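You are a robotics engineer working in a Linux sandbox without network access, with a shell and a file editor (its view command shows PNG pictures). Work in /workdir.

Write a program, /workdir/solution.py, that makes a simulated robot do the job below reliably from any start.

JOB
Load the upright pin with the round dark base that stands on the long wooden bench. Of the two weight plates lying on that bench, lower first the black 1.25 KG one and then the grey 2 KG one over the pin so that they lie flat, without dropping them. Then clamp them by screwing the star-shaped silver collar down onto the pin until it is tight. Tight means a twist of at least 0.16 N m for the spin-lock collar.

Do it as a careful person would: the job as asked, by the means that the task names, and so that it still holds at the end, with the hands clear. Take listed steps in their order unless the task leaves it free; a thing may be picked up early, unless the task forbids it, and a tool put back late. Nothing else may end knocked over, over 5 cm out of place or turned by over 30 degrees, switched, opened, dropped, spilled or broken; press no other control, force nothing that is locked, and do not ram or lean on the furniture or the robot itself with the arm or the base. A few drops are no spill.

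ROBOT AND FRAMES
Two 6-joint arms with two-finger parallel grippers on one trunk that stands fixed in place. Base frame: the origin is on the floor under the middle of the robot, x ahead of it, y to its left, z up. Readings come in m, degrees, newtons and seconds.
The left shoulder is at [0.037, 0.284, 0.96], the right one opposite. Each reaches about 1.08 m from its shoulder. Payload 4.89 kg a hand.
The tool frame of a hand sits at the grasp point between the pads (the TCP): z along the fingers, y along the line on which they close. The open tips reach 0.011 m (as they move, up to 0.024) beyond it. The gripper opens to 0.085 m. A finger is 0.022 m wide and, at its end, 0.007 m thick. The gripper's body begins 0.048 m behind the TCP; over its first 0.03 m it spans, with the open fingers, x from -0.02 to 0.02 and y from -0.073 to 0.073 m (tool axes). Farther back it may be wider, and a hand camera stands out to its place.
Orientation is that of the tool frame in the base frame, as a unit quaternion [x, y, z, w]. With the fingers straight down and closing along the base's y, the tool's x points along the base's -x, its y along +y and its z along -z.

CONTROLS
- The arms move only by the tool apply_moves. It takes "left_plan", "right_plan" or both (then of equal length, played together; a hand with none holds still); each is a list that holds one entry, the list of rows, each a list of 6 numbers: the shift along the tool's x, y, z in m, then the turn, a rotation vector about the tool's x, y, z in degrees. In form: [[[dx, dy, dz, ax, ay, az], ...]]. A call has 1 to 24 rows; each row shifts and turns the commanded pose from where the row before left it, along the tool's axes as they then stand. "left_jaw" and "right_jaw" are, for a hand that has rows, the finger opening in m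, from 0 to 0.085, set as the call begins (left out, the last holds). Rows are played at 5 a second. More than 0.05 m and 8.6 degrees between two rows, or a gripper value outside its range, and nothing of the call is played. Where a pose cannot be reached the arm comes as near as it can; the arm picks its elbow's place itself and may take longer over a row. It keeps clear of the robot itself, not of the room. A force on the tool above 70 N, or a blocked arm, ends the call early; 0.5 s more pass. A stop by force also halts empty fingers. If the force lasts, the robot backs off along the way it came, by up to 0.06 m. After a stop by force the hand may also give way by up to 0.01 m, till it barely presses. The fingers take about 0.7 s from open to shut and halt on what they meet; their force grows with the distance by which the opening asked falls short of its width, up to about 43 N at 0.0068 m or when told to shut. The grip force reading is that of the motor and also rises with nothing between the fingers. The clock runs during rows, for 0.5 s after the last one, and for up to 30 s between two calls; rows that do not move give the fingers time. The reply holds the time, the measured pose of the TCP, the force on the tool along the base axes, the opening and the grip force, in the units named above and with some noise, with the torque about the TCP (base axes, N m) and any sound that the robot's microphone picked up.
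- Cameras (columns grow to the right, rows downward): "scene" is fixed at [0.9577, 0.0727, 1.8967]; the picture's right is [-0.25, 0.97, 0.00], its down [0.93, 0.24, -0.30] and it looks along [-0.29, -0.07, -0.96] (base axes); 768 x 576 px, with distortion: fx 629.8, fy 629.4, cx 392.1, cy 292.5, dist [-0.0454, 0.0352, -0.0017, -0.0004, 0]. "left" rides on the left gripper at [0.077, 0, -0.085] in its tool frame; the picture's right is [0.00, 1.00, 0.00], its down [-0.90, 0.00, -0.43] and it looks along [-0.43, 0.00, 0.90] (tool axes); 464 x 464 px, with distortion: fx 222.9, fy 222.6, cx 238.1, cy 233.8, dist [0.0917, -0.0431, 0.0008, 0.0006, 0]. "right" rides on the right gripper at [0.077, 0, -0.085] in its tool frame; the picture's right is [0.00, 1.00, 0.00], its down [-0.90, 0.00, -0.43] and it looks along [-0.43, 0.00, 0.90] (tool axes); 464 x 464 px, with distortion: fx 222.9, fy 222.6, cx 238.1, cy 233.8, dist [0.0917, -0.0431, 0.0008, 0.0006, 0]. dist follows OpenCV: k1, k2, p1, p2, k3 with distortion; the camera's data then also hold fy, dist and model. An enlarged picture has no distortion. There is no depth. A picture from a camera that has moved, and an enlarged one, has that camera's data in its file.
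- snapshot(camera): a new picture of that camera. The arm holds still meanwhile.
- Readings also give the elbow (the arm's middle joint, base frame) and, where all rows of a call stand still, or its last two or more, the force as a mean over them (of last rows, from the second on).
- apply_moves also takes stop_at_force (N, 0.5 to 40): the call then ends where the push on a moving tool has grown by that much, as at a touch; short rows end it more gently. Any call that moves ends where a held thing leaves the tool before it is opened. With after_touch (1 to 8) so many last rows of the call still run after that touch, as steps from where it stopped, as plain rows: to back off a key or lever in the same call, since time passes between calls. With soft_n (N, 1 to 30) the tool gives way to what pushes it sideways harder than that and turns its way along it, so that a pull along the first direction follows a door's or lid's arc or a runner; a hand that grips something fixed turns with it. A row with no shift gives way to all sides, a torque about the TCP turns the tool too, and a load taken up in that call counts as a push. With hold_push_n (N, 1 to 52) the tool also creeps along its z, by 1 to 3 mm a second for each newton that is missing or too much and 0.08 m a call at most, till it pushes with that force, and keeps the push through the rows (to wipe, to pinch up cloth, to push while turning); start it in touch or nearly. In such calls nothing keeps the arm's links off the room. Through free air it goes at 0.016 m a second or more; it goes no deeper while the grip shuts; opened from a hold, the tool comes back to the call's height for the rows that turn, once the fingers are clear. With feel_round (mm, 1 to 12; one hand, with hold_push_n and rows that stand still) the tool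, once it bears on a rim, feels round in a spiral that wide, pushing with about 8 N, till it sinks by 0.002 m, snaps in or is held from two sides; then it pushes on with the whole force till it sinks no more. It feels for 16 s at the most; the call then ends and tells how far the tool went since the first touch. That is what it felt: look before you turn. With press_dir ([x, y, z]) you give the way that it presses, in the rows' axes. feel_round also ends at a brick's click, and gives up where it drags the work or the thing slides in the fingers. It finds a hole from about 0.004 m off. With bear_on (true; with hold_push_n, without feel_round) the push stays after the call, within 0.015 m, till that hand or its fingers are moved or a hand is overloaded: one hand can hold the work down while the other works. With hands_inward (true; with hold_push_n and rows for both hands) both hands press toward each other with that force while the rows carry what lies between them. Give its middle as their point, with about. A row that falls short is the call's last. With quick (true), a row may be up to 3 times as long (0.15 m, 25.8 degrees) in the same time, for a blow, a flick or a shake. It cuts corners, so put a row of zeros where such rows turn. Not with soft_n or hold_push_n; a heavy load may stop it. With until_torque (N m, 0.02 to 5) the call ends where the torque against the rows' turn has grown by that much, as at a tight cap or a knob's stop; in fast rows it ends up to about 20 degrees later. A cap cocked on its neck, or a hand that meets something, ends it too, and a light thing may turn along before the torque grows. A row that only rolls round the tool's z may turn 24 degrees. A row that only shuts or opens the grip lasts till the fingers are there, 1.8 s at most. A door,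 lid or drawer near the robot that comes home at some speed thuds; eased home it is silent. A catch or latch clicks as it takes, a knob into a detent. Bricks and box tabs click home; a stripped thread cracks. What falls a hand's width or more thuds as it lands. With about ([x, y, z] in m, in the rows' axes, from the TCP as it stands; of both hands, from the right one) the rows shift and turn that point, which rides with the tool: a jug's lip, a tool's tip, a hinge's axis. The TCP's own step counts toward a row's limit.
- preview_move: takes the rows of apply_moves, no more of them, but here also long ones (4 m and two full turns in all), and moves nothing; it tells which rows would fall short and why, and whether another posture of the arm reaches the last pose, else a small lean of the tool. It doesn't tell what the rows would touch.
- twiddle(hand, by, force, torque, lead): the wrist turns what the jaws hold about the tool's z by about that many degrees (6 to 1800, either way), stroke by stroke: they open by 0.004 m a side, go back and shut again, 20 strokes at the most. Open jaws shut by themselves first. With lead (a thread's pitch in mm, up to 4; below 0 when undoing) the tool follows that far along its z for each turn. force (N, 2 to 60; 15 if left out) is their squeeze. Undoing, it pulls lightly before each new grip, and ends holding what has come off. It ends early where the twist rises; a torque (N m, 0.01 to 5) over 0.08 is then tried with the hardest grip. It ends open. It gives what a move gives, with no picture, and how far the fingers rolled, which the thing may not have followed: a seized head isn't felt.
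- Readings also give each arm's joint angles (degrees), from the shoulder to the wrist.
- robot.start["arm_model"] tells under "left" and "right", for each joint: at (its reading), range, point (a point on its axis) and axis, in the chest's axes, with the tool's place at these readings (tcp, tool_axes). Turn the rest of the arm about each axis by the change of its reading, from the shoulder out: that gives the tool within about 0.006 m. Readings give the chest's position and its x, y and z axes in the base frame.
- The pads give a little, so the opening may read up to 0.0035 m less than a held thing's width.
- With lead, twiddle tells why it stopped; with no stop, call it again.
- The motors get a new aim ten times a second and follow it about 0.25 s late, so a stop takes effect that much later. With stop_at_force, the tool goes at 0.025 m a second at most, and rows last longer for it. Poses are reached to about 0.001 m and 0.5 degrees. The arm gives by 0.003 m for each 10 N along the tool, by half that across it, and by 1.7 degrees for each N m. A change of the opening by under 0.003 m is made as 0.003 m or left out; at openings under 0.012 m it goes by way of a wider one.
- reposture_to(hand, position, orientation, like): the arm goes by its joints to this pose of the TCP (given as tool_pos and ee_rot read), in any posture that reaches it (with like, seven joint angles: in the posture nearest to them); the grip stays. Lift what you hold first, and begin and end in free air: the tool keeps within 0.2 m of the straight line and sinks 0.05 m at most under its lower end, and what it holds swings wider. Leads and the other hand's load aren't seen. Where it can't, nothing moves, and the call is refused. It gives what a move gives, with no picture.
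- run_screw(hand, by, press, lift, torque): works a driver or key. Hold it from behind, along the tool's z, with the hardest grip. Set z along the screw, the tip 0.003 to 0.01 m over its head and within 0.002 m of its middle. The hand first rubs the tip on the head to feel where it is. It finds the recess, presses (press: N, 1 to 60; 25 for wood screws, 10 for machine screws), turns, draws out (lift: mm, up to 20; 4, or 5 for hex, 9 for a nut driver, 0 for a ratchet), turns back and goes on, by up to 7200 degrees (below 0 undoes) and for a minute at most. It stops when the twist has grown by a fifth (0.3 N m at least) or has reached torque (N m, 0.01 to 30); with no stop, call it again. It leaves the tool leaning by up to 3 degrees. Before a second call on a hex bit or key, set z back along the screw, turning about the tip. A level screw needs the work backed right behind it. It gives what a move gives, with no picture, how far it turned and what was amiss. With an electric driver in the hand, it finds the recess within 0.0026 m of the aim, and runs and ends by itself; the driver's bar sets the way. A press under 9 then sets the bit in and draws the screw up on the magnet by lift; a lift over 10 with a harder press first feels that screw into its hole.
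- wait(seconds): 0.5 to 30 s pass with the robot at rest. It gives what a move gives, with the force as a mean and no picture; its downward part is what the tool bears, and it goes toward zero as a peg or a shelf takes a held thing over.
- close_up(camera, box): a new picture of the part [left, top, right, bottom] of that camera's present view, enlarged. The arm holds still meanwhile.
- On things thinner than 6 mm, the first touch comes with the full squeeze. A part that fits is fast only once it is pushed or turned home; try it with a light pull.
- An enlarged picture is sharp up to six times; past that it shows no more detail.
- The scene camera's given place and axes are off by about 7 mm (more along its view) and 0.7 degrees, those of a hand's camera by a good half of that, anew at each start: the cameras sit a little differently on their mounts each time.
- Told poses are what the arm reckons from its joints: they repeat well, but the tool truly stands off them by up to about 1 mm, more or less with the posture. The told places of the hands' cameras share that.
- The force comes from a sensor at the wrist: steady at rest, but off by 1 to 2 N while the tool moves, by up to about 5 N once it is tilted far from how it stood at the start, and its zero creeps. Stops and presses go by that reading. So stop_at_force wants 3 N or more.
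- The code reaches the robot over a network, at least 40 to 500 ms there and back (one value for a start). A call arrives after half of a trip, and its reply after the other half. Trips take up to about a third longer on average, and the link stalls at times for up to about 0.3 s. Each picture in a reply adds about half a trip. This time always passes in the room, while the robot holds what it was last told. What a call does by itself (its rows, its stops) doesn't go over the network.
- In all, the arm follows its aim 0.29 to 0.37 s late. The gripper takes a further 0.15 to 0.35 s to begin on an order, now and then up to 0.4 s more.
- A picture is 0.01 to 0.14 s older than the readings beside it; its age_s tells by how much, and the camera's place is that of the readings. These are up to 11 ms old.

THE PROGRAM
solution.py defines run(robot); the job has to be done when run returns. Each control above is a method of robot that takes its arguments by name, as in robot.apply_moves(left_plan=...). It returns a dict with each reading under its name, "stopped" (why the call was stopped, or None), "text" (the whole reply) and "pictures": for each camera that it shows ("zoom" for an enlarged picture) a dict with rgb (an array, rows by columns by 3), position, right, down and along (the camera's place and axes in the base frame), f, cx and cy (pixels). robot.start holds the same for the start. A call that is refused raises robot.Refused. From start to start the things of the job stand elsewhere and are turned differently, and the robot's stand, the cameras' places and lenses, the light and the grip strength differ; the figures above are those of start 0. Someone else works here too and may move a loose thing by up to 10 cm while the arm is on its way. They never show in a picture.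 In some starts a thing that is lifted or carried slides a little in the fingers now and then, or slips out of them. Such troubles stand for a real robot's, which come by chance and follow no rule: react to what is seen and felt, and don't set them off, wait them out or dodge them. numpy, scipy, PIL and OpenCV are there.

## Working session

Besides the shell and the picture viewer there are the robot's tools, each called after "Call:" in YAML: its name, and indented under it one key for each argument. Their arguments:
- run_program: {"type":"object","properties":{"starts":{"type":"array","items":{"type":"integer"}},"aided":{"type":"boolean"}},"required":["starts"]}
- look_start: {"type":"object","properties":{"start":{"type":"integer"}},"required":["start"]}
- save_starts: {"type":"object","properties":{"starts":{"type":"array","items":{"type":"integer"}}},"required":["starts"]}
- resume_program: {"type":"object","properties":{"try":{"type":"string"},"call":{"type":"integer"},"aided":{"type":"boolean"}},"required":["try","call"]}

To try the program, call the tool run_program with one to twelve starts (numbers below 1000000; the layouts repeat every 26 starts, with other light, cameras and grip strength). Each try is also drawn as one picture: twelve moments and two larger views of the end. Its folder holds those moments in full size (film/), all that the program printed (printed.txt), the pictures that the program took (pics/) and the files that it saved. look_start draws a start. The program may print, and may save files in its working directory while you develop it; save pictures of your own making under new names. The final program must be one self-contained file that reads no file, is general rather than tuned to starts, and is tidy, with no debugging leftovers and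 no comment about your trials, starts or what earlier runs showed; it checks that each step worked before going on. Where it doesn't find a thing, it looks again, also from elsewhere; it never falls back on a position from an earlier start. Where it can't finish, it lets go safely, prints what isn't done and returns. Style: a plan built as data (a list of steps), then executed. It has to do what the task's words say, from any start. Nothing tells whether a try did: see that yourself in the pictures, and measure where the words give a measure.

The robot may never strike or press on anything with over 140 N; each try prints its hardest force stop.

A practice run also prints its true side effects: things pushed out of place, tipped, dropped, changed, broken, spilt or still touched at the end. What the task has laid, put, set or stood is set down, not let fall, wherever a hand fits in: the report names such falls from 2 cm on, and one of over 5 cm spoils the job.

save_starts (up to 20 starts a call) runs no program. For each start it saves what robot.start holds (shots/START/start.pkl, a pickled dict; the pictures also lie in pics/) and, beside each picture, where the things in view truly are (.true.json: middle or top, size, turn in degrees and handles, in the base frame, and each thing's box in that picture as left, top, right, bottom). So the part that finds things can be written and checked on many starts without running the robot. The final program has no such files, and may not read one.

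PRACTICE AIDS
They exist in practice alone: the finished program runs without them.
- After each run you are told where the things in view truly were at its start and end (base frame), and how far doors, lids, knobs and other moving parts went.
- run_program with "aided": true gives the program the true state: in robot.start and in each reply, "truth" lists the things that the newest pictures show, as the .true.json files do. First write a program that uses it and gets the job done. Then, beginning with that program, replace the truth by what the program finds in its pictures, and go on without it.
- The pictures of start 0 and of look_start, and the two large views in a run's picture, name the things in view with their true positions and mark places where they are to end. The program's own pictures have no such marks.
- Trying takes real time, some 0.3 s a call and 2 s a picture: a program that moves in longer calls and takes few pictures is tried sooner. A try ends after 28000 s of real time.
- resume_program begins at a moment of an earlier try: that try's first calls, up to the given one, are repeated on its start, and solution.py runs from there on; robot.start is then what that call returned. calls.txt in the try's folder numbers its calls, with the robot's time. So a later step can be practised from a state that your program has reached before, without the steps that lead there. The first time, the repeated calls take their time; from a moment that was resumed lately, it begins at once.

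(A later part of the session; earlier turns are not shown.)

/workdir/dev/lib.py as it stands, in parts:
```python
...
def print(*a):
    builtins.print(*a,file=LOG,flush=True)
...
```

```bash
cd /workdir; ls; ls dev src runs; cat src/a_head.py; cat src/b_view.py
```

```text
dev
pics
runs
shots
solution.py
src
start0
v
dev:
e1.py
e2.py
e3.py
e4.py
e5.py
e6.py
e7.py
e8.py
kin.py
lib.py
mk.sh
mont.py
t_survey.py
util.py

runs:
003_start0
004_start0
005_start0
006_start0
007_start0
008_start0
009_start0
010_start0

src:
a_head.py
b_view.py
"""Load two weight plates onto the pin and clamp them with the spin-lock collar.

The scene camera finds the things and the free part of the bench; the hand cameras,
calibrated on the pin's base, measure each thing just before it is handled. A plate is
wider than a gripper opens, so it is carried pressed between both open hands.
"""
from collections import namedtuple

import cv2
import numpy as np
from scipy import ndimage
from scipy.optimize import least_squares
from scipy.spatial.transform import Rotation

HANDS = ("left", "right")
UP = np.array([0.0, 0.0, 1.0])

# The things (m, N). An outline is a list of (radius, height over the thing's foot).
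BENCH_HEIGHT = 0.78
BASE_HEIGHT, PIN_HEIGHT, PIN_RADIUS = 0.010, 0.078, 0.0125
PLATE_HEIGHT, HOLE_RADIUS = 0.020, 0.015
COLLAR_HEIGHT, COLLAR_PITCH = 0.022, 0.006
RADIUS = {"pin": 0.050, "black": 0.080, "grey": 0.078, "collar": 0.032}
WEIGHT = {"black": 12.3, "grey": 19.6}
PLATES = ("black", "grey")


class Setback(Exception):
    """A step did not work out; it may be tried again after a new look."""


def heading(degrees):
    """The level unit vector(s) at this angle from the base's x."""
    a = np.radians(degrees)
    return np.stack([np.cos(a), np.sin(a), np.zeros_like(a)], -1)


def at_height(xy, z):
    return np.array([xy[0], xy[1], z], float)


def apart(a, b):
    """Level distance between two points."""
    return float(np.hypot(a[0] - b[0], a[1] - b[1]))


# ---------------------------------------------------------------- pictures

class View:
    """A picture with its camera."""

    def __init__(self, picture):
        self.rgb = np.asarray(picture["rgb"], np.float32)
        self.origin = np.array(picture["position"], float)
        axes = np.column_stack([picture["right"], picture["down"], picture["along"]])
        self.axes = Rotation.from_matrix(axes).as_matrix()
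        self.focal = np.array([picture["f"], picture.get("fy", picture["f"])])
        self.centre = np.array([picture["cx"], picture["cy"]])
        self.dist = picture.get("dist")

    def project(self, points):
        local = (np.asarray(points) - self.origin) @ self.axes
        depth = np.maximum(local[..., 2], 1e-3)
        x, y = np.clip(local[..., 0] / depth, -1.6, 1.6), np.clip(local[..., 1] / depth, -1.6, 1.6)
        if self.dist is not None:
            k1, k2, p1, p2, k3 = self.dist
            r2 = np.minimum(x * x + y * y, 2.5)
            gain = 1 + r2 * (k1 + r2 * (k2 + r2 * k3))
            x, y = (x * gain + 2 * p1 * x * y + p2 * (r2 + 2 * x * x),
                    y * gain + p1 * (r2 + 2 * y * y) + 2 * p2 * x * y)
        return np.stack([x, y], -1) * self.focal + self.centre

    def shows(self, pixels, margin=1):
        size = np.array(self.rgb.shape[1::-1])
        return np.all((pixels >= margin) & (pixels <= size - 1 - margin), -1)

    def sample(self, pixels, image=None):
        """Colours at a 2-D array of pixel places."""
        pixels = pixels.astype(np.float32)
        return cv2.remap(self.rgb if image is None else image, pixels[..., 0], pixels[..., 1],
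                         cv2.INTER_LINEAR, borderMode=cv2.BORDER_REPLICATE)

    def from_above(self, grid, z):
        """The picture laid onto a level grid, and which of its cells are in view."""
        pixels = self.project(grid.points(z))
        return self.sample(pixels), self.shows(pixels)


class Grid:
    """A level raster: rows run along x, columns along y."""

    def __init__(self, middle, half, cell):
        self.cell = cell
        self.corner = np.array(middle[:2], float) - half
        self.shape = tuple(np.round(2 * np.broadcast_to(half, 2) / cell).astype(int) + 1)

    def points(self, z):
        xy = np.moveaxis(np.indices(self.shape), 0, -1) * self.cell + self.corner
        return np.concatenate([xy, np.full(self.shape + (1,), z)], -1)

    def place(self, index):
        return self.corner + np.asarray(index, float) * self.cell

    def read(self, layer, points):
        index = np.round((np.asarray(points)[..., :2] - self.corner) / self.cell).astype(int)
        index = np.clip(index, 0, np.array(self.shape) - 1)
        return layer[index[..., 0], index[..., 1]]

    def distance_to(self, xy):
        return np.linalg.norm(self.points(0.0)[..., :2] - xy[:2], axis=-1)

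    def ring_mean(self, layer, inner, outer):
        """For each cell, the mean of the layer over a ring around it."""
        n = int(outer / self.cell) + 1
        r = np.hypot(*np.mgrid[-n:n + 1, -n:n + 1]) * self.cell
        kernel = ((r >= inner) & (r <= outer)).astype(np.float32)
        return cv2.filter2D(layer.astype(np.float32), -1, kernel / kernel.sum())

    def peaks(self, score, floor, spacing, count):
        """The best places of a score layer, as (score, xy)."""
        found, score = [], score.copy()
        while len(found) < count and score.max() > floor:
            xy = self.place(np.unravel_index(score.argmax(), score.shape))
            found.append((float(score.max()), xy))
            score[self.distance_to(xy) < spacing] = floor
        return found


def shade(rgb):
    return np.log(rgb.mean(-1) + 12.0)


def tint(rgb):
    level = np.log(rgb + 6.0)
    return np.stack([level[..., 0] - level[..., 1], level[..., 1] - level[..., 2]], -1)


def dark_disc_score(grid, rgb, seen, radius, slack):
    """For each cell, the share of a circle around it that is darker inside than outside."""
    light = cv2.GaussianBlur(shade(rgb), (0, 0), 0.8)
    pad = int((radius + slack) / grid.cell) + 2
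    light, seen = np.pad(light, pad, mode="edge"), np.pad(seen, pad)

    def shifted(layer, offset):
        i, j = np.round(offset[:2] / grid.cell).astype(int) + pad
        return layer[i:i + grid.shape[0], j:j + grid.shape[1]]

    ways = heading(np.arange(0, 360, 10.0))
    score = np.zeros(grid.shape, np.float32)
    for way in ways:
        outer, inner = way * (radius + slack), way * (radius - slack)
        step = shifted(light, outer) - shifted(light, inner)
        score += np.clip(step / 0.4, 0, 1) * shifted(seen, outer)
    return score / len(ways)


class Survey:
    """What the scene camera shows of the bench: bare wood, and likely places of the things."""

    def __init__(self, view, bench):
        self.view = view
        self.grid = grid = Grid((0.85, 0.0), np.array([0.42, 0.86]), 0.002)
        self.rgb, self.seen = view.from_above(grid, bench + 0.005)
        self.wood = self._bare_wood()
        hull = cv2.convexHull(cv2.findNonZero(self.wood.astype(np.uint8)))
        self.top = cv2.fillConvexPoly(np.zeros(grid.shape, np.uint8), hull, 1).astype(bool)
        self.plates = self._discs(RADIUS["grey"] + 0.001, 0.008)
        self.bases = self._discs(RADIUS["pin"], 0.005)

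    def _bare_wood(self):
        smooth = cv2.GaussianBlur(self.rgb, (0, 0), 1.0)
        colour, light = tint(smooth), shade(smooth)
        fine = shade(self.rgb) - cv2.GaussianBlur(shade(self.rgb), (0, 0), 2.5)
        grain = cv2.medianBlur(np.clip(np.abs(fine) * 1500, 0, 255).astype(np.uint8), 11) / 1500
        plain = self.seen & (grain < 0.02) & (colour.sum(-1) > 0.3) & (light > 4.3)
        if plain.sum() < 3000:
            raise Setback("the bench is not in view")
        self.wood_tint = np.median(colour[plain], 0)
        alike = np.linalg.norm(colour - self.wood_tint, axis=-1) < 0.2
        alike &= self.seen & (light > np.median(light[plain]) - 0.9)
        core = ndimage.binary_opening(alike & (grain < 0.02), iterations=4)
        labels, count = ndimage.label(core)
        sizes = ndimage.sum(core, labels, range(count + 1))
        core = sizes[labels] > 0.1 * sizes.max()
        hull = cv2.convexHull(cv2.findNonZero(core.astype(np.uint8)))
        inside = cv2.fillConvexPoly(np.zeros(core.shape, np.uint8), hull, 1).astype(bool)
        return alike & ndimage.binary_dilation(inside, iterations=2)

    def _discs(self, radius, slack):
        grid = self.grid
        score = dark_disc_score(grid, self.rgb, self.seen, radius, slack)
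        score *= grid.ring_mean(~self.wood, 0.4 * radius, 0.85 * radius) * self.top
        score *= np.clip(grid.ring_mean(self.wood, radius + 0.01, radius + 0.02) / 0.45, 0, 1)
        return grid.peaks(score, 0.6, 1.5 * radius, 4)

    def brightness(self, xy, radius):
        r = self.grid.distance_to(xy)
        return float(np.median(self.rgb.mean(-1)[(r > 0.45 * radius) & (r < 0.85 * radius)]))

    def small_things(self):
        """Places of glinting things of the collar's size that lie by themselves, likeliest first."""
        grid = self.grid
        busy = ndimage.gaussian_gradient_magnitude(shade(self.rgb), 0.8) > 0.05
        plain = self.wood & ~busy
        score = grid.ring_mean(busy, 0.008, 0.019) * grid.ring_mean(busy, 0.019, 0.029)
        return grid.peaks(score * grid.ring_mean(plain, 0.040, 0.047) * self.top, 0.12, 0.04, 5)
```

```bash
cd /workdir; cat dev/lib.py dev/kin.py dev/e6.py dev/e8.py dev/util.py dev/t_survey.py dev/mont.py dev/mk.sh
```

```text
import numpy as np, cv2, pickle
from scipy.spatial.transform import Rotation as Rot
from PIL import Image
np.set_printoptions(precision=4, suppress=True, linewidth=200)
import builtins
LOG=open('log.txt','w')
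def print(*a):
    builtins.print(*a,file=LOG,flush=True)
def unit(v):
    v=np.asarray(v,float); return v/np.linalg.norm(v)
def frame(z,xh):
    z=unit(z); x=unit(np.asarray(xh,float)-z*np.dot(xh,z)); return np.column_stack([x,np.cross(z,x),z])
DOWN=frame([0,0,-1],[-1,0,0])
def rz(d): return Rot.from_euler('z',d,degrees=True).as_matrix()
def proj(c,P):
    P=np.asarray(P,float)-np.asarray(c['position'])
    x=P@np.asarray(c['right']);y=P@np.asarray(c['down']);z=P@np.asarray(c['along'])
    x=x/z;y=y/z
    if c.get('dist') is not None:
        k1,k2,p1,p2,k3=c['dist'];r=x*x+y*y;g=1+k1*r+k2*r*r+k3*r**3
        x,y=x*g+2*p1*x*y+p2*(r+2*x*x),y*g+p1*(r+2*y*y)+2*p2*x*y
    return np.stack([c['f']*x+c['cx'],c.get('fy',c['f'])*y+c['cy']],-1)
class Bot:
    def __init__(s,robot):
        s.r=robot; s.last=robot.start; s.cmd={}; s.sync(); s.n=0
    def pose(s,h):
        return np.array(s.last[h+'_tool_pos']),Rot.from_quat(s.last[h+'_ee_rot']).as_matrix()
    def sync(s,hs=('left','right')):
        for h in hs: s.cmd[h]=s.pose(h)
    def show(s,tag=''):
        l=s.last
        print(tag,'t',l['time'],'stop',(l['stopped'] or '')[:70])
        for h in('left','right'):
            p,R=s.pose(h)
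            print('  ',h[0],p,'e',np.round((p-s.cmd[h][0])*1000,1),'r',np.round(Rot.from_matrix(R@s.cmd[h][1].T).as_rotvec(degrees=True),1),'F',l[h+'_force'],'M',l[h+'_moment'],'w',l[h+'_width'],l[h+'_gripper_force'])
    def move(s,left=None,right=None,step=0.04,ang=7,n=None,hold=0,jaw={},**kw):
        tg={h:t for h,t in(('left',left),('right',right)) if t is not None}
        tg={h:(np.asarray(t[0],float),t[1] if t[1] is not None else s.cmd[h][1]) for h,t in tg.items()}
        if n is None:
            n=1
            for h,(p,R) in tg.items():
                p0,R0=s.cmd[h]
                n=max(n,int(np.ceil(np.linalg.norm(p-p0)/step)),int(np.ceil(np.degrees(Rot.from_matrix(R0.T@R).magnitude())/ang)))
        rows={}
        for h,(p,R) in tg.items():
            p0,R0=s.cmd[h]; rv=Rot.from_matrix(R0.T@R).as_rotvec()/n; d=(p-p0)/n
            rr=[];Rc=R0
            for i in range(n):
                rr.append([float(v) for v in list(Rc.T@d)+list(np.degrees(rv))]); Rc=Rc@Rot.from_rotvec(rv).as_matrix()
            rows[h]=rr+[[0.0]*6]*hold
        N=n+hold
        for i in range(0,N,24):
            a={h+'_plan':[rows[h][i:i+24]] for h in rows}
            for h in jaw: a[h+'_jaw']=jaw[h]
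            s.last=s.r.apply_moves(**a,**kw)
            if s.last['stopped']: break
        if s.last['stopped']: s.sync(list(tg))
        else:
            for h in tg: s.cmd[h]=tg[h]
        return s.last
    def snap(s,cam,name=None):
        r=s.r.snapshot(camera=cam); c=r['pictures'][cam]
        if name: pickle.dump((c,{k:v for k,v in r.items() if k!='pictures'}),open(name+'.pkl','wb'))
        return c
    def zoom(s,cam,c,P,half,name=None):
        u=proj(c,P); d=np.linalg.norm(np.asarray(P)-c['position']); h=half/d*c['f']
        r=s.r.close_up(camera=cam,box=[float(u[0]-h),float(u[1]-h),float(u[0]+h),float(u[1]+h)])
        z=r['pictures']['zoom']
        if name: pickle.dump((z,{k:v for k,v in r.items() if k!='pictures'}),open(name+'.pkl','wb'))
        return z
def fk(m,q,chest=np.array([0,0,0.96])):
    R=np.eye(3);t=np.zeros(3)
    for a,p,q0,qi in zip(m['axis'],m['point'],m['at'],q):
        a=np.array(a);p=np.array(p)
        if not a.any(): continue
        r=Rot.from_rotvec(unit(a)*np.radians(qi-q0)).as_matrix()
        t=t+R@(p-r@p);R=R@r
    return R@np.array(m['tcp'])+t+chest,R@np.array(m['tool_axes']).T
def stretch(h,p,R):
    s=1 if h=='left' else -1
    W=p-0.242*R[:,2]-np.array([0.06,0.42*s,0.96])
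    r=np.hypot(W[0],W[1]); yaw=np.arctan2(W[1],W[0])+s*np.arcsin(0.134/r)
    f=np.array([np.cos(yaw),np.sin(yaw),0]); n=np.array([-f[1],f[0],0])
    a=unit(np.cross(R[:,2],n))
    V=W-0.1*a
    return np.hypot(V@f,V[2])
def side(c,ang,r,z,alpha):
    u=np.array([np.cos(np.radians(ang)),np.sin(np.radians(ang)),0]); al=np.radians(alpha)
    R=frame(-u*np.sin(al)+np.array([0,0,-np.cos(al)]),u)
    return np.array([c[0],c[1],z])+u*r,R
def ext(w): return 0.024-0.0572*(1-np.sqrt(1-((w/2-0.006)/0.0572)**2))
def tr(b):
    r=b.r.snapshot(camera='scene')
    return [(t['name'][:4],t['centre'],t['yaw'],t['tilt']) for t in r['truth'] if t['name'] in('weight plate','loading pin','spin-lock collar')]
def wall(b,h,c,to):
    s=1 if h=='left' else -1
    off=np.array([0,0.046*s,0])
    b.move(**{h:(np.array([*c,0.90])+off,DOWN)},jaw={h:0.085})
    b.move(**{h:(np.array([*c,0.83])+off,DOWN)},step=0.02)
    b.move(**{h:(np.array([*c,0.80])+off,DOWN)},step=0.005,stop_at_force=6)
    b.move(**{h:b.cmd[h]},jaw={h:0.0},hold=4); b.show('shut')
    b.move(**{h:(np.array([*c,0.812])+off,DOWN)},step=0.004,hold=3); b.show('lift')
    b.move(**{h:(np.array([*to,0.812])+off,DOWN)},step=0.015,hold=3); print(tr(b))
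    b.move(**{h:(np.array([*to,0.797])+off,DOWN)},step=0.003,hold=3); b.show('down')
    b.move(**{h:b.cmd[h]},jaw={h:0.085},hold=4)
    b.move(**{h:(np.array([*to,0.92])+off,DOWN)},step=0.02); print(tr(b))
def two(b,c,R0,ang,pin,seat,w=0.085,al=15,F=45):
    c=np.array(c)
    a=np.radians(al); r=np.sqrt(R0**2-(w/2)**2)+0.011*np.cos(a)+ext(w)*np.sin(a)
    z=0.78+0.003+0.011*np.sin(a)+ext(w)*np.cos(a)
    u=np.array([np.cos(np.radians(ang)),np.sin(np.radians(ang)),0]); t=np.array([-u[1],u[0],0]); Z=np.array([0,0,1.])
    def both(c,r,z): return dict(left=side(c,ang,r,z,al),right=side(c,ang+180,r,z,al))
    b.move(**both(c,r+0.02,0.92),jaw={'left':w,'right':w})
    b.move(**both(c,r+0.012,0.83),step=0.02)
    b.move(**both(c,r+0.012,z),step=0.01)
    b.move(**both(c,r+0.001,z),step=0.004)
    def st(tag):
        pl,pr=b.pose('left')[0],b.pose('right')[0]; fl=np.array(b.last['left_force']);fr=np.array(b.last['right_force'])
        print(tag,'gap %.1f zl %.1f zr %.1f'%((pl-pr)@u*1e3,(pl[2]-z)*1e3,(pr[2]-z)*1e3),'F %.0f fz %.1f %.1f'%((fl-fr)@u/2,fl[2],fr[2]),'Fxy',(fl+fr)[:2],'mid',(pl+pr)[:2]/2,(b.last['stopped'] or '')[:60])
    def step(c,zt,Ft,n=3):
        pl,pr=b.pose('left')[0],b.pose('right')[0]; f=(np.array(b.last['left_force'])-b.last['right_force'])@u/2
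        d=np.clip((Ft-f)/3500,-0.004,0.004)
        m=np.array([*c,0])-(pl+pr)/2; m[2]=0; y=-(pl-pr)@t/2
        b.move(left=(b.cmd['left'][0]-u*d+Z*(zt-pl[2])+(m+0.7*y*t),None),right=(b.cmd['right'][0]+u*d+Z*(zt-pr[2])+(m-0.7*y*t),None),n=n,hold=2)
    for i in range(5): step(c,z,F)
    st('sq')
    for dz in (0.004,0.005,0.006,0.01,0.045,0.085):
        step(c,z+dz,F,n=4); st('up')
    for k in np.linspace(0,1,6)[1:]:
        step(c+(pin-c)*k,z+0.085,F,n=5); st('go')
    step(pin,z+0.085,F); st('over'); print(tr(b)); b.snap('left','hl%d'%ang);b.snap('right','hr%d'%ang)
    for dz in (0.08,0.076,0.073,0.07,0.06,0.045,seat+0.004,seat,seat-0.002):
        step(pin,z+dz,F); st('dn')
    print(tr(b))
    b.move(**both(pin,r+0.01,z+seat+0.001),step=0.003); st('rel')
    b.move(**both(pin,r+0.04,0.95),step=0.02); print(tr(b))
def run(robot):
    b=Bot(robot); pin=np.array([0.803,0.082])
    b.move(left=side([0.76,0.27],55,0.11,0.82,15),right=side([0.76,0.27],235,0.11,0.82,15),step=0.005)
    two(b,[0.76,0.271],0.08,55,pin,0.01)
    b.move(left=([0.6,0.3,0.95],DOWN),right=([0.7,-0.2,0.95],DOWN))
    wall(b,'right',[0.735,-0.397],[0.735,-0.26])
    two(b,[0.735,-0.26],0.078,125,pin,0.03)
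    b.move(left=([0.6,0.35,0.95],DOWN),right=([0.82,-0.12,0.95],DOWN))
    co=np.array([0.82,-0.12])
    b.move(right=([*co,0.85],DOWN))
    c=b.snap('right','co_a'); b.zoom('right',c,[*co,0.8],0.05,'co_az')
    b.move(right=([*co,0.801],DOWN),step=0.01)
    b.move(right=b.cmd['right'],jaw={'right':0},hold=5); b.show('grip')
    b.move(right=([*co,0.90],DOWN),step=0.015); print(tr(b))
    c=b.snap('right','co_b'); b.zoom('right',c,[*co,0.9],0.05,'co_bz')
    b.move(right=([*pin,0.90],DOWN),step=0.02); b.show('over')
    c=b.snap('right','co_c'); b.zoom('right',c,[*pin,0.88],0.05,'co_cz')
    b.move(right=([*pin,0.86],DOWN),step=0.002,stop_at_force=4); b.show('touch'); print(tr(b))
def tr(b):
    r=b.r.snapshot(camera='scene')
    return [(t['name'][:4],t['centre'],t['yaw'],t['tilt']) for t in r['truth'] if t['name'] in('loading pin','spin-lock collar')]
def run(robot):
    b=Bot(robot); pin=np.array([0.803,0.082])
    def st(tag):
        l=b.last; ex=[x for x in l['text'].split('\n') if not x.startswith(('left','right_','chest','time','right joints'))]
        print(tag,l['time'],b.pose('right')[0],'j6',l['right_joint angles'][6],l['right_force'],l['right_moment'],l['right_width'],[e[:150] for e in ex],tr(b)[-1])
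    for dx in (-0.0015,-0.0025,-0.004):
        b.sync();b.move(right=([pin[0]+dx,pin[1],0.884],DOWN),step=0.003)
        b.sync();b.move(right=([pin[0]+dx,pin[1],0.865],DOWN),step=0.002,stop_at_force=4); st('touch')
    def turn(deg,n,**kw):
        b.last=robot.apply_moves(right_plan=[[[0,0,0,0,0,deg/n]]*n],**kw)
    turn(0,4,hold_push_n=6); st('push')
    turn(-120,10,hold_push_n=6); st('back')
    for i in range(4):
        turn(60,5,hold_push_n=6,until_torque=0.3); st('fwd')
    for i in range(6):
        b.last=robot.twiddle(hand='right',by=360,force=30,torque=0.3,lead=4); st('twiddle')
import pickle,json,sys,time,glob
from PIL import Image
import numpy as np
np.set_printoptions(precision=4,suppress=True,linewidth=200)
def pic(f):
    d=json.load(open(f.replace('.png','.json'))); d['rgb']=np.array(Image.open(f).convert('RGB')); return d
import pickle,json,sys,time
exec(open('src/a_head.py').read()+open('src/b_view.py').read())
from PIL import Image
ims=[]
for s in range(26):
    d=pickle.load(open(f'shots/{s}/start.pkl','rb'))
    t=[x for x in json.load(open(f'shots/{s}/pics/000_scene.true.json'))['things'] if x['name'] in('weight plate','loading pin')]
    t0=time.time(); S=Survey(View(d['pictures']['scene']),0.78)
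    def f(L,r): return ' '.join('%.2f(%d,b%d)'%(sc,min(apart(xy,x['centre']) for x in t)*1e3,S.brightness(xy,r)) for sc,xy in L)
    print(s,'P',f(S.plates,.08),'|B',f(S.bases,.05),'|C',' '.join('%.2f(%.2f,%.2f)'%(sc,*xy) for sc,xy in S.small_things()[:2]))
    im=S.rgb.copy(); im[S.wood]=im[S.wood]*0.5+[0,110,0]; im[~S.top]*=0.4
    ims.append(im[70:330,60:-60].astype(np.uint8))
ims+= [np.zeros_like(ims[0])]*2
M=np.vstack([np.hstack(ims[i*4:i*4+4]) for i in range(7)])
Image.fromarray(M).resize((1800,int(M.shape[0]*1800/M.shape[1])),Image.LANCZOS).save('v/a.png'); print(time.time()-t0)
import sys
from PIL import Image, ImageDraw
out=sys.argv[1]; cols=int(sys.argv[2]); w=int(sys.argv[3]); fs=sys.argv[4:]
ims=[Image.open(f).convert('RGB') for f in fs]
ims=[i.resize((w,int(i.height*w/i.width)),Image.LANCZOS) for i in ims]
h=max(i.height for i in ims); rows=(len(ims)+cols-1)//cols
M=Image.new('RGB',(cols*w,rows*h))
for k,i in enumerate(ims):
    ImageDraw.Draw(i).text((4,4),fs[k].split('/')[-1],fill=(0,255,0))
    M.paste(i,((k%cols)*w,(k//cols)*h))
M.save(out)
#!/bin/bash
cat /workdir/dev/lib.py /workdir/dev/kin.py "$1" > /workdir/solution.py
```

View /workdir/start0/pics/000_scene.png

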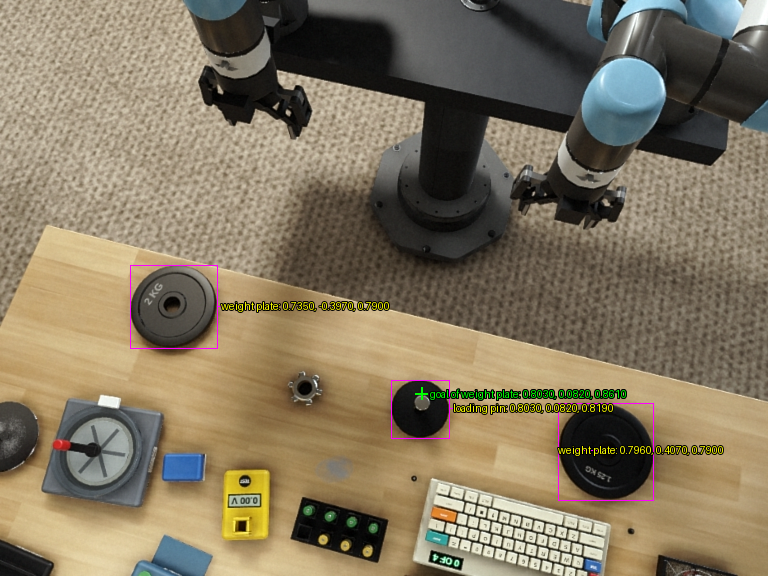

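```bash
cd /workdir; for r in runs/*; do echo $r; ls $r $r/pics | tr '\n' ' '; echo; done; cat shots/0/pics/000_scene.true.json | python3 -c "
import json,sys
d=json.load(sys.stdin)
print(d.keys())
for t in d['things']:
    if 'key' not in t['name']: print(t)
"; nproc; python3 -c "import scipy,cv2,numpy;print(scipy.__version__,cv2.__version__,numpy.__version__)"
```

```text
runs/003_start0
runs/003_start0: calls.txt film film.png pics printed.txt side_bl.pkl side_bl_z.pkl side_co.pkl side_co_z.pkl side_gr.pkl side_gr_z.pkl side_pin.pkl side_pin_z.pkl solution.py top_co.pkl  runs/003_start0/pics: 000_left.json 000_left.png 000_right.json 000_right.png 000_scene.json 000_scene.png 001_zoom.json 001_zoom.png 002_zoom.json 002_zoom.png 003_zoom.json 003_zoom.png 004_zoom.json 004_zoom.png 009_left.json 009_left.png 010_zoom.json 010_zoom.png 012_left.json 012_left.png 013_zoom.json 013_zoom.png 017_right.json 017_right.png 018_zoom.json 018_zoom.png 020_right.json 020_right.png 021_zoom.json 021_zoom.png 025_right.json 025_right.png 
runs/004_start0
runs/004_start0: calls.txt film film.png pics printed.txt solution.py  runs/004_start0/pics: 000_left.json 000_left.png 000_right.json 000_right.png 000_scene.json 000_scene.png 
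runs/005_start0
runs/005_start0: calls.txt film film.png pics printed.txt solution.py  runs/005_start0/pics: 000_left.json 000_left.png 000_right.json 000_right.png 000_scene.json 000_scene.png 007_scene.json 007_scene.png 008_scene.json 008_scene.png 010_scene.json 010_scene.png 011_scene.json 011_scene.png 016_scene.json 016_scene.png 017_scene.json 017_scene.png 027_scene.json 027_scene.png 028_scene.json 028_scene.png 029_left.json 029_left.png 030_right.json 030_right.png 032_scene.json 032_scene.png 033_scene.json 033_scene.png 035_scene.json 035_scene.png 036_scene.json 036_scene.png 037_left.json 037_left.png 038_right.json 038_right.png 040_scene.json 040_scene.png 041_scene.json 041_scene.png 043_scene.json 043_scene.png 044_scene.json 044_scene.png 047_scene.json 047_scene.png 048_scene.json 048_scene.png 058_scene.json 058_scene.png 059_scene.json 059_scene.png 061_scene.json 061_scene.png 062_scene.json 062_scene.png 067_scene.json 067_scene.png 068_scene.json 068_scene.png 080_scene.json 080_scene.png 081_scene.json 081_scene.png 082_left.json 082_left.png 083_right.json 083_right.png 085_scene.json 085_scene.png 086_scene.json 086_scene.png 090_scene.json 090_scene.png 091_scene.json 091_scene.png 092_left.json 092_left.png 093_right.json 093_right.png 095_scene.json 095_scene.png 096_scene.json 096_scene.png 
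runs/006_start0
runs/006_start0: calls.txt film film.png log.txt pics printed.txt solution.py  runs/006_start0/pics: 036_left.json 036_left.png 037_right.json 037_right.png 039_scene.json 039_scene.png 041_scene.json 041_scene.png 042_left.json 042_left.png 043_right.json 043_right.png 
runs/007_start0
runs/007_start0: calls.txt film film.png log.txt pics printed.txt solution.py  runs/007_start0/pics: 027_scene.json 027_scene.png 039_scene.json 039_scene.png 041_scene.json 041_scene.png 043_scene.json 043_scene.png 045_scene.json 045_scene.png 047_scene.json 047_scene.png 049_scene.json 049_scene.png 051_scene.json 051_scene.png 053_scene.json 053_scene.png 055_scene.json 055_scene.png 056_left.json 056_left.png 057_right.json 057_right.png 060_scene.json 060_scene.png 065_scene.json 065_scene.png 067_scene.json 067_scene.png 069_scene.json 069_scene.png 071_scene.json 071_scene.png 073_scene.json 073_scene.png 075_scene.json 075_scene.png 077_scene.json 077_scene.png 079_scene.json 079_scene.png 091_scene.json 091_scene.png 093_scene.json 093_scene.png 095_scene.json 095_scene.png 107_scene.json 107_scene.png 109_scene.json 109_scene.png 111_scene.json 111_scene.png 113_scene.json 113_scene.png 115_scene.json 115_scene.png 117_scene.json 117_scene.png 119_scene.json 119_scene.png 121_scene.json 121_scene.png 123_scene.json 123_scene.png 124_left.json 124_left.png 125_right.json 125_right.png 128_scene.json 128_scene.png 132_scene.json 132_scene.png 134_scene.json 134_scene.png 136_scene.json 136_scene.png 138_scene.json 138_scene.png 140_scene.json 140_scene.png 142_scene.json 142_scene.png 144_scene.json 144_scene.png 
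runs/008_start0
runs/008_start0: calls.txt co_a.pkl co_az.pkl co_b.pkl co_bz.pkl co_c.pkl co_cz.pkl film film.png hl125.pkl hl55.pkl hr125.pkl hr55.pkl log.txt pics printed.txt solution.py  runs/008_start0/pics: 055_scene.json 055_scene.png 056_left.json 056_left.png 057_right.json 057_right.png 070_scene.json 070_scene.png 074_scene.json 074_scene.png 084_scene.json 084_scene.png 089_scene.json 089_scene.png 116_scene.json 116_scene.png 117_left.json 117_left.png 118_right.json 118_right.png 129_scene.json 129_scene.png 132_scene.json 132_scene.png 135_right.json 135_right.png 136_zoom.json 136_zoom.png 141_scene.json 141_scene.png 142_right.json 142_right.png 143_zoom.json 143_zoom.png 145_right.json 145_right.png 146_zoom.json 146_zoom.png 148_scene.json 148_scene.png 
runs/009_start0
runs/009_start0: calls.txt film film.png log.txt pics printed.txt solution.py  runs/009_start0/pics: 135_scene.json 135_scene.png 
runs/010_start0
runs/010_start0: calls.txt film film.png log.txt pics printed.txt solution.py  runs/010_start0/pics: 155_scene.json 155_scene.png 158_scene.json 158_scene.png 161_scene.json 161_scene.png 163_scene.json 163_scene.png 165_scene.json 165_scene.png 167_scene.json 167_scene.png 169_scene.json 169_scene.png 171_scene.json 171_scene.png 173_scene.json 173_scene.png 176_scene.json 176_scene.png 178_scene.json 178_scene.png 180_scene.json 180_scene.png 182_scene.json 182_scene.png 184_scene.json 184_scene.png 186_scene.json 186_scene.png 
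dict_keys(['time_s', 'things'])
{'name': 'weight plate', 'centre': [0.796, 0.407, 0.79], 'size': [0.16, 0.16, 0.02], 'yaw': -103.0, 'tilt': 0, 'foot_top_z': [0.78, 0.8], 'box': [558, 403, 653, 500]}
{'name': 'loading pin', 'centre': [0.803, 0.082, 0.819], 'size': [0.1, 0.1, 0.078], 'yaw': -83.0, 'tilt': 0, 'foot_top_z': [0.78, 0.858], 'box': [391, 380, 449, 438]}
{'name': 'weight plate', 'centre': [0.735, -0.397, 0.79], 'size': [0.156, 0.156, 0.02], 'yaw': 164.0, 'tilt': 0, 'foot_top_z': [0.78, 0.8], 'box': [130, 265, 217, 348]}
2
1.16.1 4.12.0 2.3.5
```

```bash
cd /workdir; python3 dev/mont.py v/a.png 4 464 runs/003_start0/pics/009_left.png runs/003_start0/pics/010_zoom.png runs/003_start0/pics/012_left.png runs/003_start0/pics/013_zoom.png runs/003_start0/pics/017_right.png runs/003_start0/pics/018_zoom.png runs/003_start0/pics/020_right.png runs/003_start0/pics/021_zoom.png runs/008_start0/pics/056_left.png runs/008_start0/pics/117_left.png runs/008_start0/pics/135_right.png runs/008_start0/pics/136_zoom.png runs/008_start0/pics/142_right.png runs/008_start0/pics/143_zoom.png runs/008_start0/pics/145_right.png runs/008_start0/pics/146_zoom.png; cat runs/008_start0/log.txt | head -120
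```

```text
sq gap 159.0 zl 0.8 zr 0.8 F 44 fz -1.5 12.7 Fxy [-5.1 -3.9] mid [0.7602 0.2717] 
up gap 159.0 zl 0.9 zr 0.9 F 44 fz -7.2 7.8 Fxy [1.8 1.1] mid [0.7602 0.2717] 
up gap 159.1 zl 5.6 zr 1.2 F 44 fz -6.2 1.9 Fxy [-0.3  0.7] mid [0.76   0.2707] 
up gap 159.0 zl 5.9 zr 1.4 F 44 fz -5.6 -4.7 Fxy [ 0.  -0.1] mid [0.7596 0.2706] 
up gap 159.2 zl 9.7 zr 9.3 F 44 fz -6.5 -6.3 Fxy [-0.3 -0.2] mid [0.7601 0.2709] 
up gap 158.9 zl 44.1 zr 46.4 F 45 fz -6.4 -5.3 Fxy [ 0.2 -0.7] mid [0.76   0.2716] 
up gap 159.0 zl 85.6 zr 85.0 F 48 fz -6.7 -5.8 Fxy [-0.4  0.2] mid [0.76  0.271] 
go gap 159.1 zl 84.4 zr 85.5 F 44 fz -6.6 -5.3 Fxy [ 0.2 -0.1] mid [0.7684 0.2331] 
go gap 158.9 zl 84.7 zr 84.3 F 44 fz -6.5 -4.9 Fxy [-0.1  0. ] mid [0.777  0.1951] 
go gap 158.9 zl 84.9 zr 85.4 F 43 fz -6.4 -5.4 Fxy [0.  0.3] mid [0.7862 0.1577] 
go gap 158.8 zl 85.1 zr 86.4 F 45 fz -6.7 -5.1 Fxy [0.1 0.8] mid [0.7943 0.1198] 
go gap 159.1 zl 84.4 zr 85.2 F 43 fz -6.5 -5.1 Fxy [0.2 0.6] mid [0.8029 0.0818] 
over gap 159.1 zl 85.4 zr 84.8 F 45 fz -6.7 -5.4 Fxy [0.1 0.7] mid [0.8034 0.0821] 
[('weig', [0.804, 0.082, 0.874], -103.0, 0), ('load', [0.803, 0.082, 0.819], -83.0, 0), ('weig', [0.735, -0.397, 0.79], 164.0, 0)]
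dn gap 158.8 zl 80.5 zr 80.0 F 45 fz -5.9 -5.4 Fxy [ 0.  -0.5] mid [0.803 0.082] 
dn gap 158.7 zl 75.4 zr 75.7 F 45 fz -6.2 -5.5 Fxy [ 0.1 -0.4] mid [0.8031 0.0822] 
dn gap 158.9 zl 73.1 zr 73.0 F 45 fz -5.6 -5.4 Fxy [-0.1 -0.2] mid [0.8027 0.0818] 
dn gap 159.1 zl 70.1 zr 69.9 F 45 fz -6.2 -4.9 Fxy [ 0.2 -0.3] mid [0.803  0.0824] 
dn gap 158.8 zl 59.9 zr 59.9 F 46 fz -6.4 -4.8 Fxy [-0.5  0.1] mid [0.8031 0.0822] 
dn gap 158.7 zl 44.5 zr 45.0 F 44 fz -5.7 -5.0 Fxy [-0.2  0.2] mid [0.8034 0.0818] 
dn gap 159.0 zl 14.5 zr 13.6 F 45 fz -6.1 -4.9 Fxy [-0.2  0.1] mid [0.8025 0.0813] 
dn gap 158.9 zl 11.0 zr 10.9 F 44 fz -3.0 -4.5 Fxy [-1.3  0.9] mid [0.8029 0.0821] 
dn gap 159.0 zl 10.8 zr 10.9 F 46 fz 0.2 1.0 Fxy [-5.1 -0.3] mid [0.8037 0.0819] 
[('weig', [0.804, 0.082, 0.8], -103.0, 0), ('load', [0.803, 0.082, 0.819], -83.0, 0), ('weig', [0.735, -0.397, 0.79], 164.0, 0)]
rel gap 183.3 zl 10.7 zr 11.8 F -0 fz -0.2 0.5 Fxy [-0.2  0.3] mid [0.803  0.0812] 
[('weig', [0.803, 0.081, 0.8], -103.0, 0), ('load', [0.803, 0.082, 0.819], -83.0, 0), ('weig', [0.735, -0.397, 0.79], 164.0, 0)]
shut t 107.3 stop 
   l [0.5994 0.3018 0.9485] e [-0.6  1.8 -1.5] r [-0.1 -0.2 -0.3] F [-0.3, -0.4, -0.3] M [0.06, -0.06, -0.02] w 0.0851 0.0
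   r [ 0.7344 -0.442   0.8035] e [-0.6  1.   3.5] r [0.1 0.1 0. ] F [-0.7, 3.7, 4.5] M [0.86, -0.19, 0.08] w 0.0671 42.9
lift t 109.5 stop 
   l [0.6002 0.3012 0.9481] e [ 0.2  1.2 -1.9] r [ 0.  -0.2 -0.3] F [-0.3, -0.3, 0.1] M [0.05, -0.07, -0.01] w 0.0851 0.1
   r [ 0.7343 -0.4441  0.807 ] e [-0.7 -1.1 -5. ] r [-1.4  0.2  0. ] F [-0.1, 0.9, -19.3] M [-0.99, -0.02, -0.01] w 0.0671 42.2
[('weig', [0.803, 0.081, 0.8], -103.0, 0), ('load', [0.803, 0.082, 0.819], -83.0, 0), ('weig', [0.735, -0.263, 0.8], 164.0, 1), ('spin', [0.82, -0.12, 0.791], -90.0, 0)]
down t 115.6 stop 
   l [0.5999 0.3014 0.9483] e [-0.1  1.4 -1.7] r [ 0.  -0.2 -0.3] F [-0.2, 0.3, 0.2] M [-0.04, -0.04, -0.01] w 0.0851 0.1
   r [ 0.7351 -0.3072  0.8031] e [ 0.1 -1.2  6.1] r [0.5 0.  0.1] F [-1.5, 0.6, -5.6] M [-1.46, -0.12, -0.05] w 0.0671 42.8
[('weig', [0.803, 0.081, 0.8], -103.0, 0), ('load', [0.803, 0.082, 0.819], -83.0, 0), ('weig', [0.735, -0.263, 0.79], 164.0, 0), ('spin', [0.82, -0.12, 0.791], -90.0, 0)]
sq gap 154.3 zl 0.1 zr 1.8 F 45 fz 7.9 5.8 Fxy [ 2.3 -6.7] mid [ 0.7354 -0.2606] 
up gap 154.5 zl 0.3 zr 1.5 F 43 fz 0.8 2.9 Fxy [ 1.2 -6.7] mid [ 0.7349 -0.2595] 
up gap 154.4 zl 0.4 zr 1.5 F 45 fz -6.1 -5.4 Fxy [ 1.1 -2. ] mid [ 0.7347 -0.259 ] 
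up gap 154.2 zl 3.0 zr 4.2 F 45 fz -10.8 -9.4 Fxy [0.  0.8] mid [ 0.7343 -0.2596] 
up gap 154.5 zl 10.1 zr 10.2 F 45 fz -10.5 -9.5 Fxy [0.5 0.9] mid [ 0.7346 -0.2596] 
up gap 154.2 zl 46.0 zr 44.0 F 45 fz -10.2 -10.9 Fxy [0.2 1. ] mid [ 0.7352 -0.2604] 
up gap 154.4 zl 86.0 zr 85.3 F 46 fz -10.0 -10.0 Fxy [-0.3  0.9] mid [ 0.7351 -0.2601] 
go gap 154.2 zl 84.4 zr 84.4 F 44 fz -10.2 -9.3 Fxy [0.3 0.5] mid [ 0.7489 -0.1913] 
go gap 154.1 zl 86.3 zr 84.2 F 44 fz -9.5 -9.5 Fxy [0.6 0.3] mid [ 0.7627 -0.1227] 
go gap 154.3 zl 84.6 zr 84.5 F 43 fz -10.3 -9.7 Fxy [0.8 0.5] mid [ 0.776  -0.0557] 
go gap 154.1 zl 85.5 zr 83.0 F 43 fz -9.3 -9.8 Fxy [0.  0.6] mid [0.7898 0.0142] 
go gap 154.5 zl 85.6 zr 85.5 F 44 fz -10.8 -9.6 Fxy [1.  0.6] mid [0.8028 0.0808] 
over gap 154.4 zl 85.0 zr 84.7 F 44 fz -10.2 -10.2 Fxy [0.6 0.7] mid [0.8032 0.0818] 
[('weig', [0.803, 0.081, 0.8], -103.0, 0), ('load', [0.803, 0.082, 0.819], -83.0, 0), ('weig', [0.803, 0.081, 0.874], 164.0, 1), ('spin', [0.82, -0.12, 0.791], -90.0, 0)]
dn gap 154.4 zl 80.3 zr 79.8 F 45 fz -9.9 -9.8 Fxy [0.  0.7] mid [0.8034 0.0821] 
dn gap 154.4 zl 75.8 zr 76.0 F 46 fz -9.8 -9.8 Fxy [0.1 1. ] mid [0.8026 0.082 ] 
dn gap 153.9 zl 72.8 zr 73.4 F 45 fz -9.9 -9.4 Fxy [0.1 0.3] mid [0.8034 0.0819] 
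dn gap 154.3 zl 69.7 zr 69.9 F 45 fz -10.2 -9.5 Fxy [0.4 0.6] mid [0.8028 0.0822] 
dn gap 154.4 zl 60.5 zr 60.5 F 43 fz -10.5 -9.1 Fxy [-0.1  1.3] mid [0.8029 0.082 ] 
dn gap 154.2 zl 44.4 zr 45.3 F 45 fz -10.1 -9.6 Fxy [0.1 0.9] mid [0.8034 0.0819] 
dn gap 154.5 zl 34.6 zr 33.6 F 45 fz -10.3 -9.7 Fxy [0.6 1. ] mid [0.8025 0.0818] 
dn gap 154.2 zl 30.7 zr 31.9 F 45 fz -9.5 -5.6 Fxy [0.3 0.5] mid [0.8033 0.0821] 
dn gap 154.3 zl 30.6 zr 31.9 F 45 fz -4.5 -0.6 Fxy [0.1 1.3] mid [0.8033 0.0822] 
[('weig', [0.803, 0.081, 0.8], -103.0, 0), ('load', [0.803, 0.082, 0.819], -83.0, 0), ('weig', [0.803, 0.082, 0.82], 164.0, 0), ('spin', [0.82, -0.12, 0.791], -90.0, 0)]
rel gap 179.3 zl 31.7 zr 32.3 F -0 fz -0.8 0.3 Fxy [0.6 1. ] mid [0.8019 0.082 ] 
[('weig', [0.803, 0.081, 0.8], -103.0, 0), ('load', [0.803, 0.082, 0.819], -83.0, 0), ('weig', [0.802, 0.082, 0.82], 164.0, 0), ('spin', [0.82, -0.12, 0.791], -90.0, 0)]
grip t 194.2 stop 
   l [0.6094 0.3377 0.8794] e [  9.4 -12.3 -70.6] r [-0.3 -0.5 -0.3] F [-0.3, -0.1, -0.1] M [0.02, -0.05, -0.02] w 0.0851 0.0
   r [ 0.8202 -0.1195  0.8003] e [ 0.2  0.5 -0.7] r [ 0.2 -0.2 -0.1] F [-0.6, 1.0, -0.2] M [-0.16, -0.07, -0.01] w 0.0616 41.9
[('weig', [0.803, 0.081, 0.8], -103.0, 0), ('load', [0.803, 0.082, 0.819], -83.0, 0), ('weig', [0.802, 0.082, 0.82], 164.0, 0), ('spin', [0.823, -0.12, 0.89], -90.0, 0)]
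over t 199.9 stop 
   l [0.6095 0.3377 0.8793] e [  9.5 -12.3 -70.7] r [-0.3 -0.5 -0.3] F [-0.4, 0.1, -0.1] M [0.0, -0.06, -0.01] w 0.0851 0.1
   r [0.8029 0.0824 0.8987] e [-0.1  0.4 -1.3] r [ 0.1 -0.2 -0.1] F [0.1, 0.5, -0.8] M [-0.07, 0.0, -0.01] w 0.0616 42.2
touch t 203.7 stop stopped in row 14 (right hand): the force on the tool changed by as mu
   l [0.6094 0.3377 0.8794] e [  9.4 -12.3 -70.6] r [-0.3 -0.5 -0.3] F [0.0, 0.0, -0.3] M [0.0, 0.0, 0.0] w 0.0851 0.0
   r [0.8031 0.0822 0.8781] e [0. 0. 0.] r [0. 0. 0.] F [-0.5, 0.7, 0.6] M [-0.1, -0.09, -0.01] w 0.0616 41.8
[('weig', [0.803, 0.081, 0.8], -103.0, 0), ('load', [0.803, 0.082, 0.819], -83.0, 0), ('weig', [0.802, 0.082, 0.82], 164.0, 0), ('spin', [0.807, 0.082, 0.869], -90.0, 0)]
```

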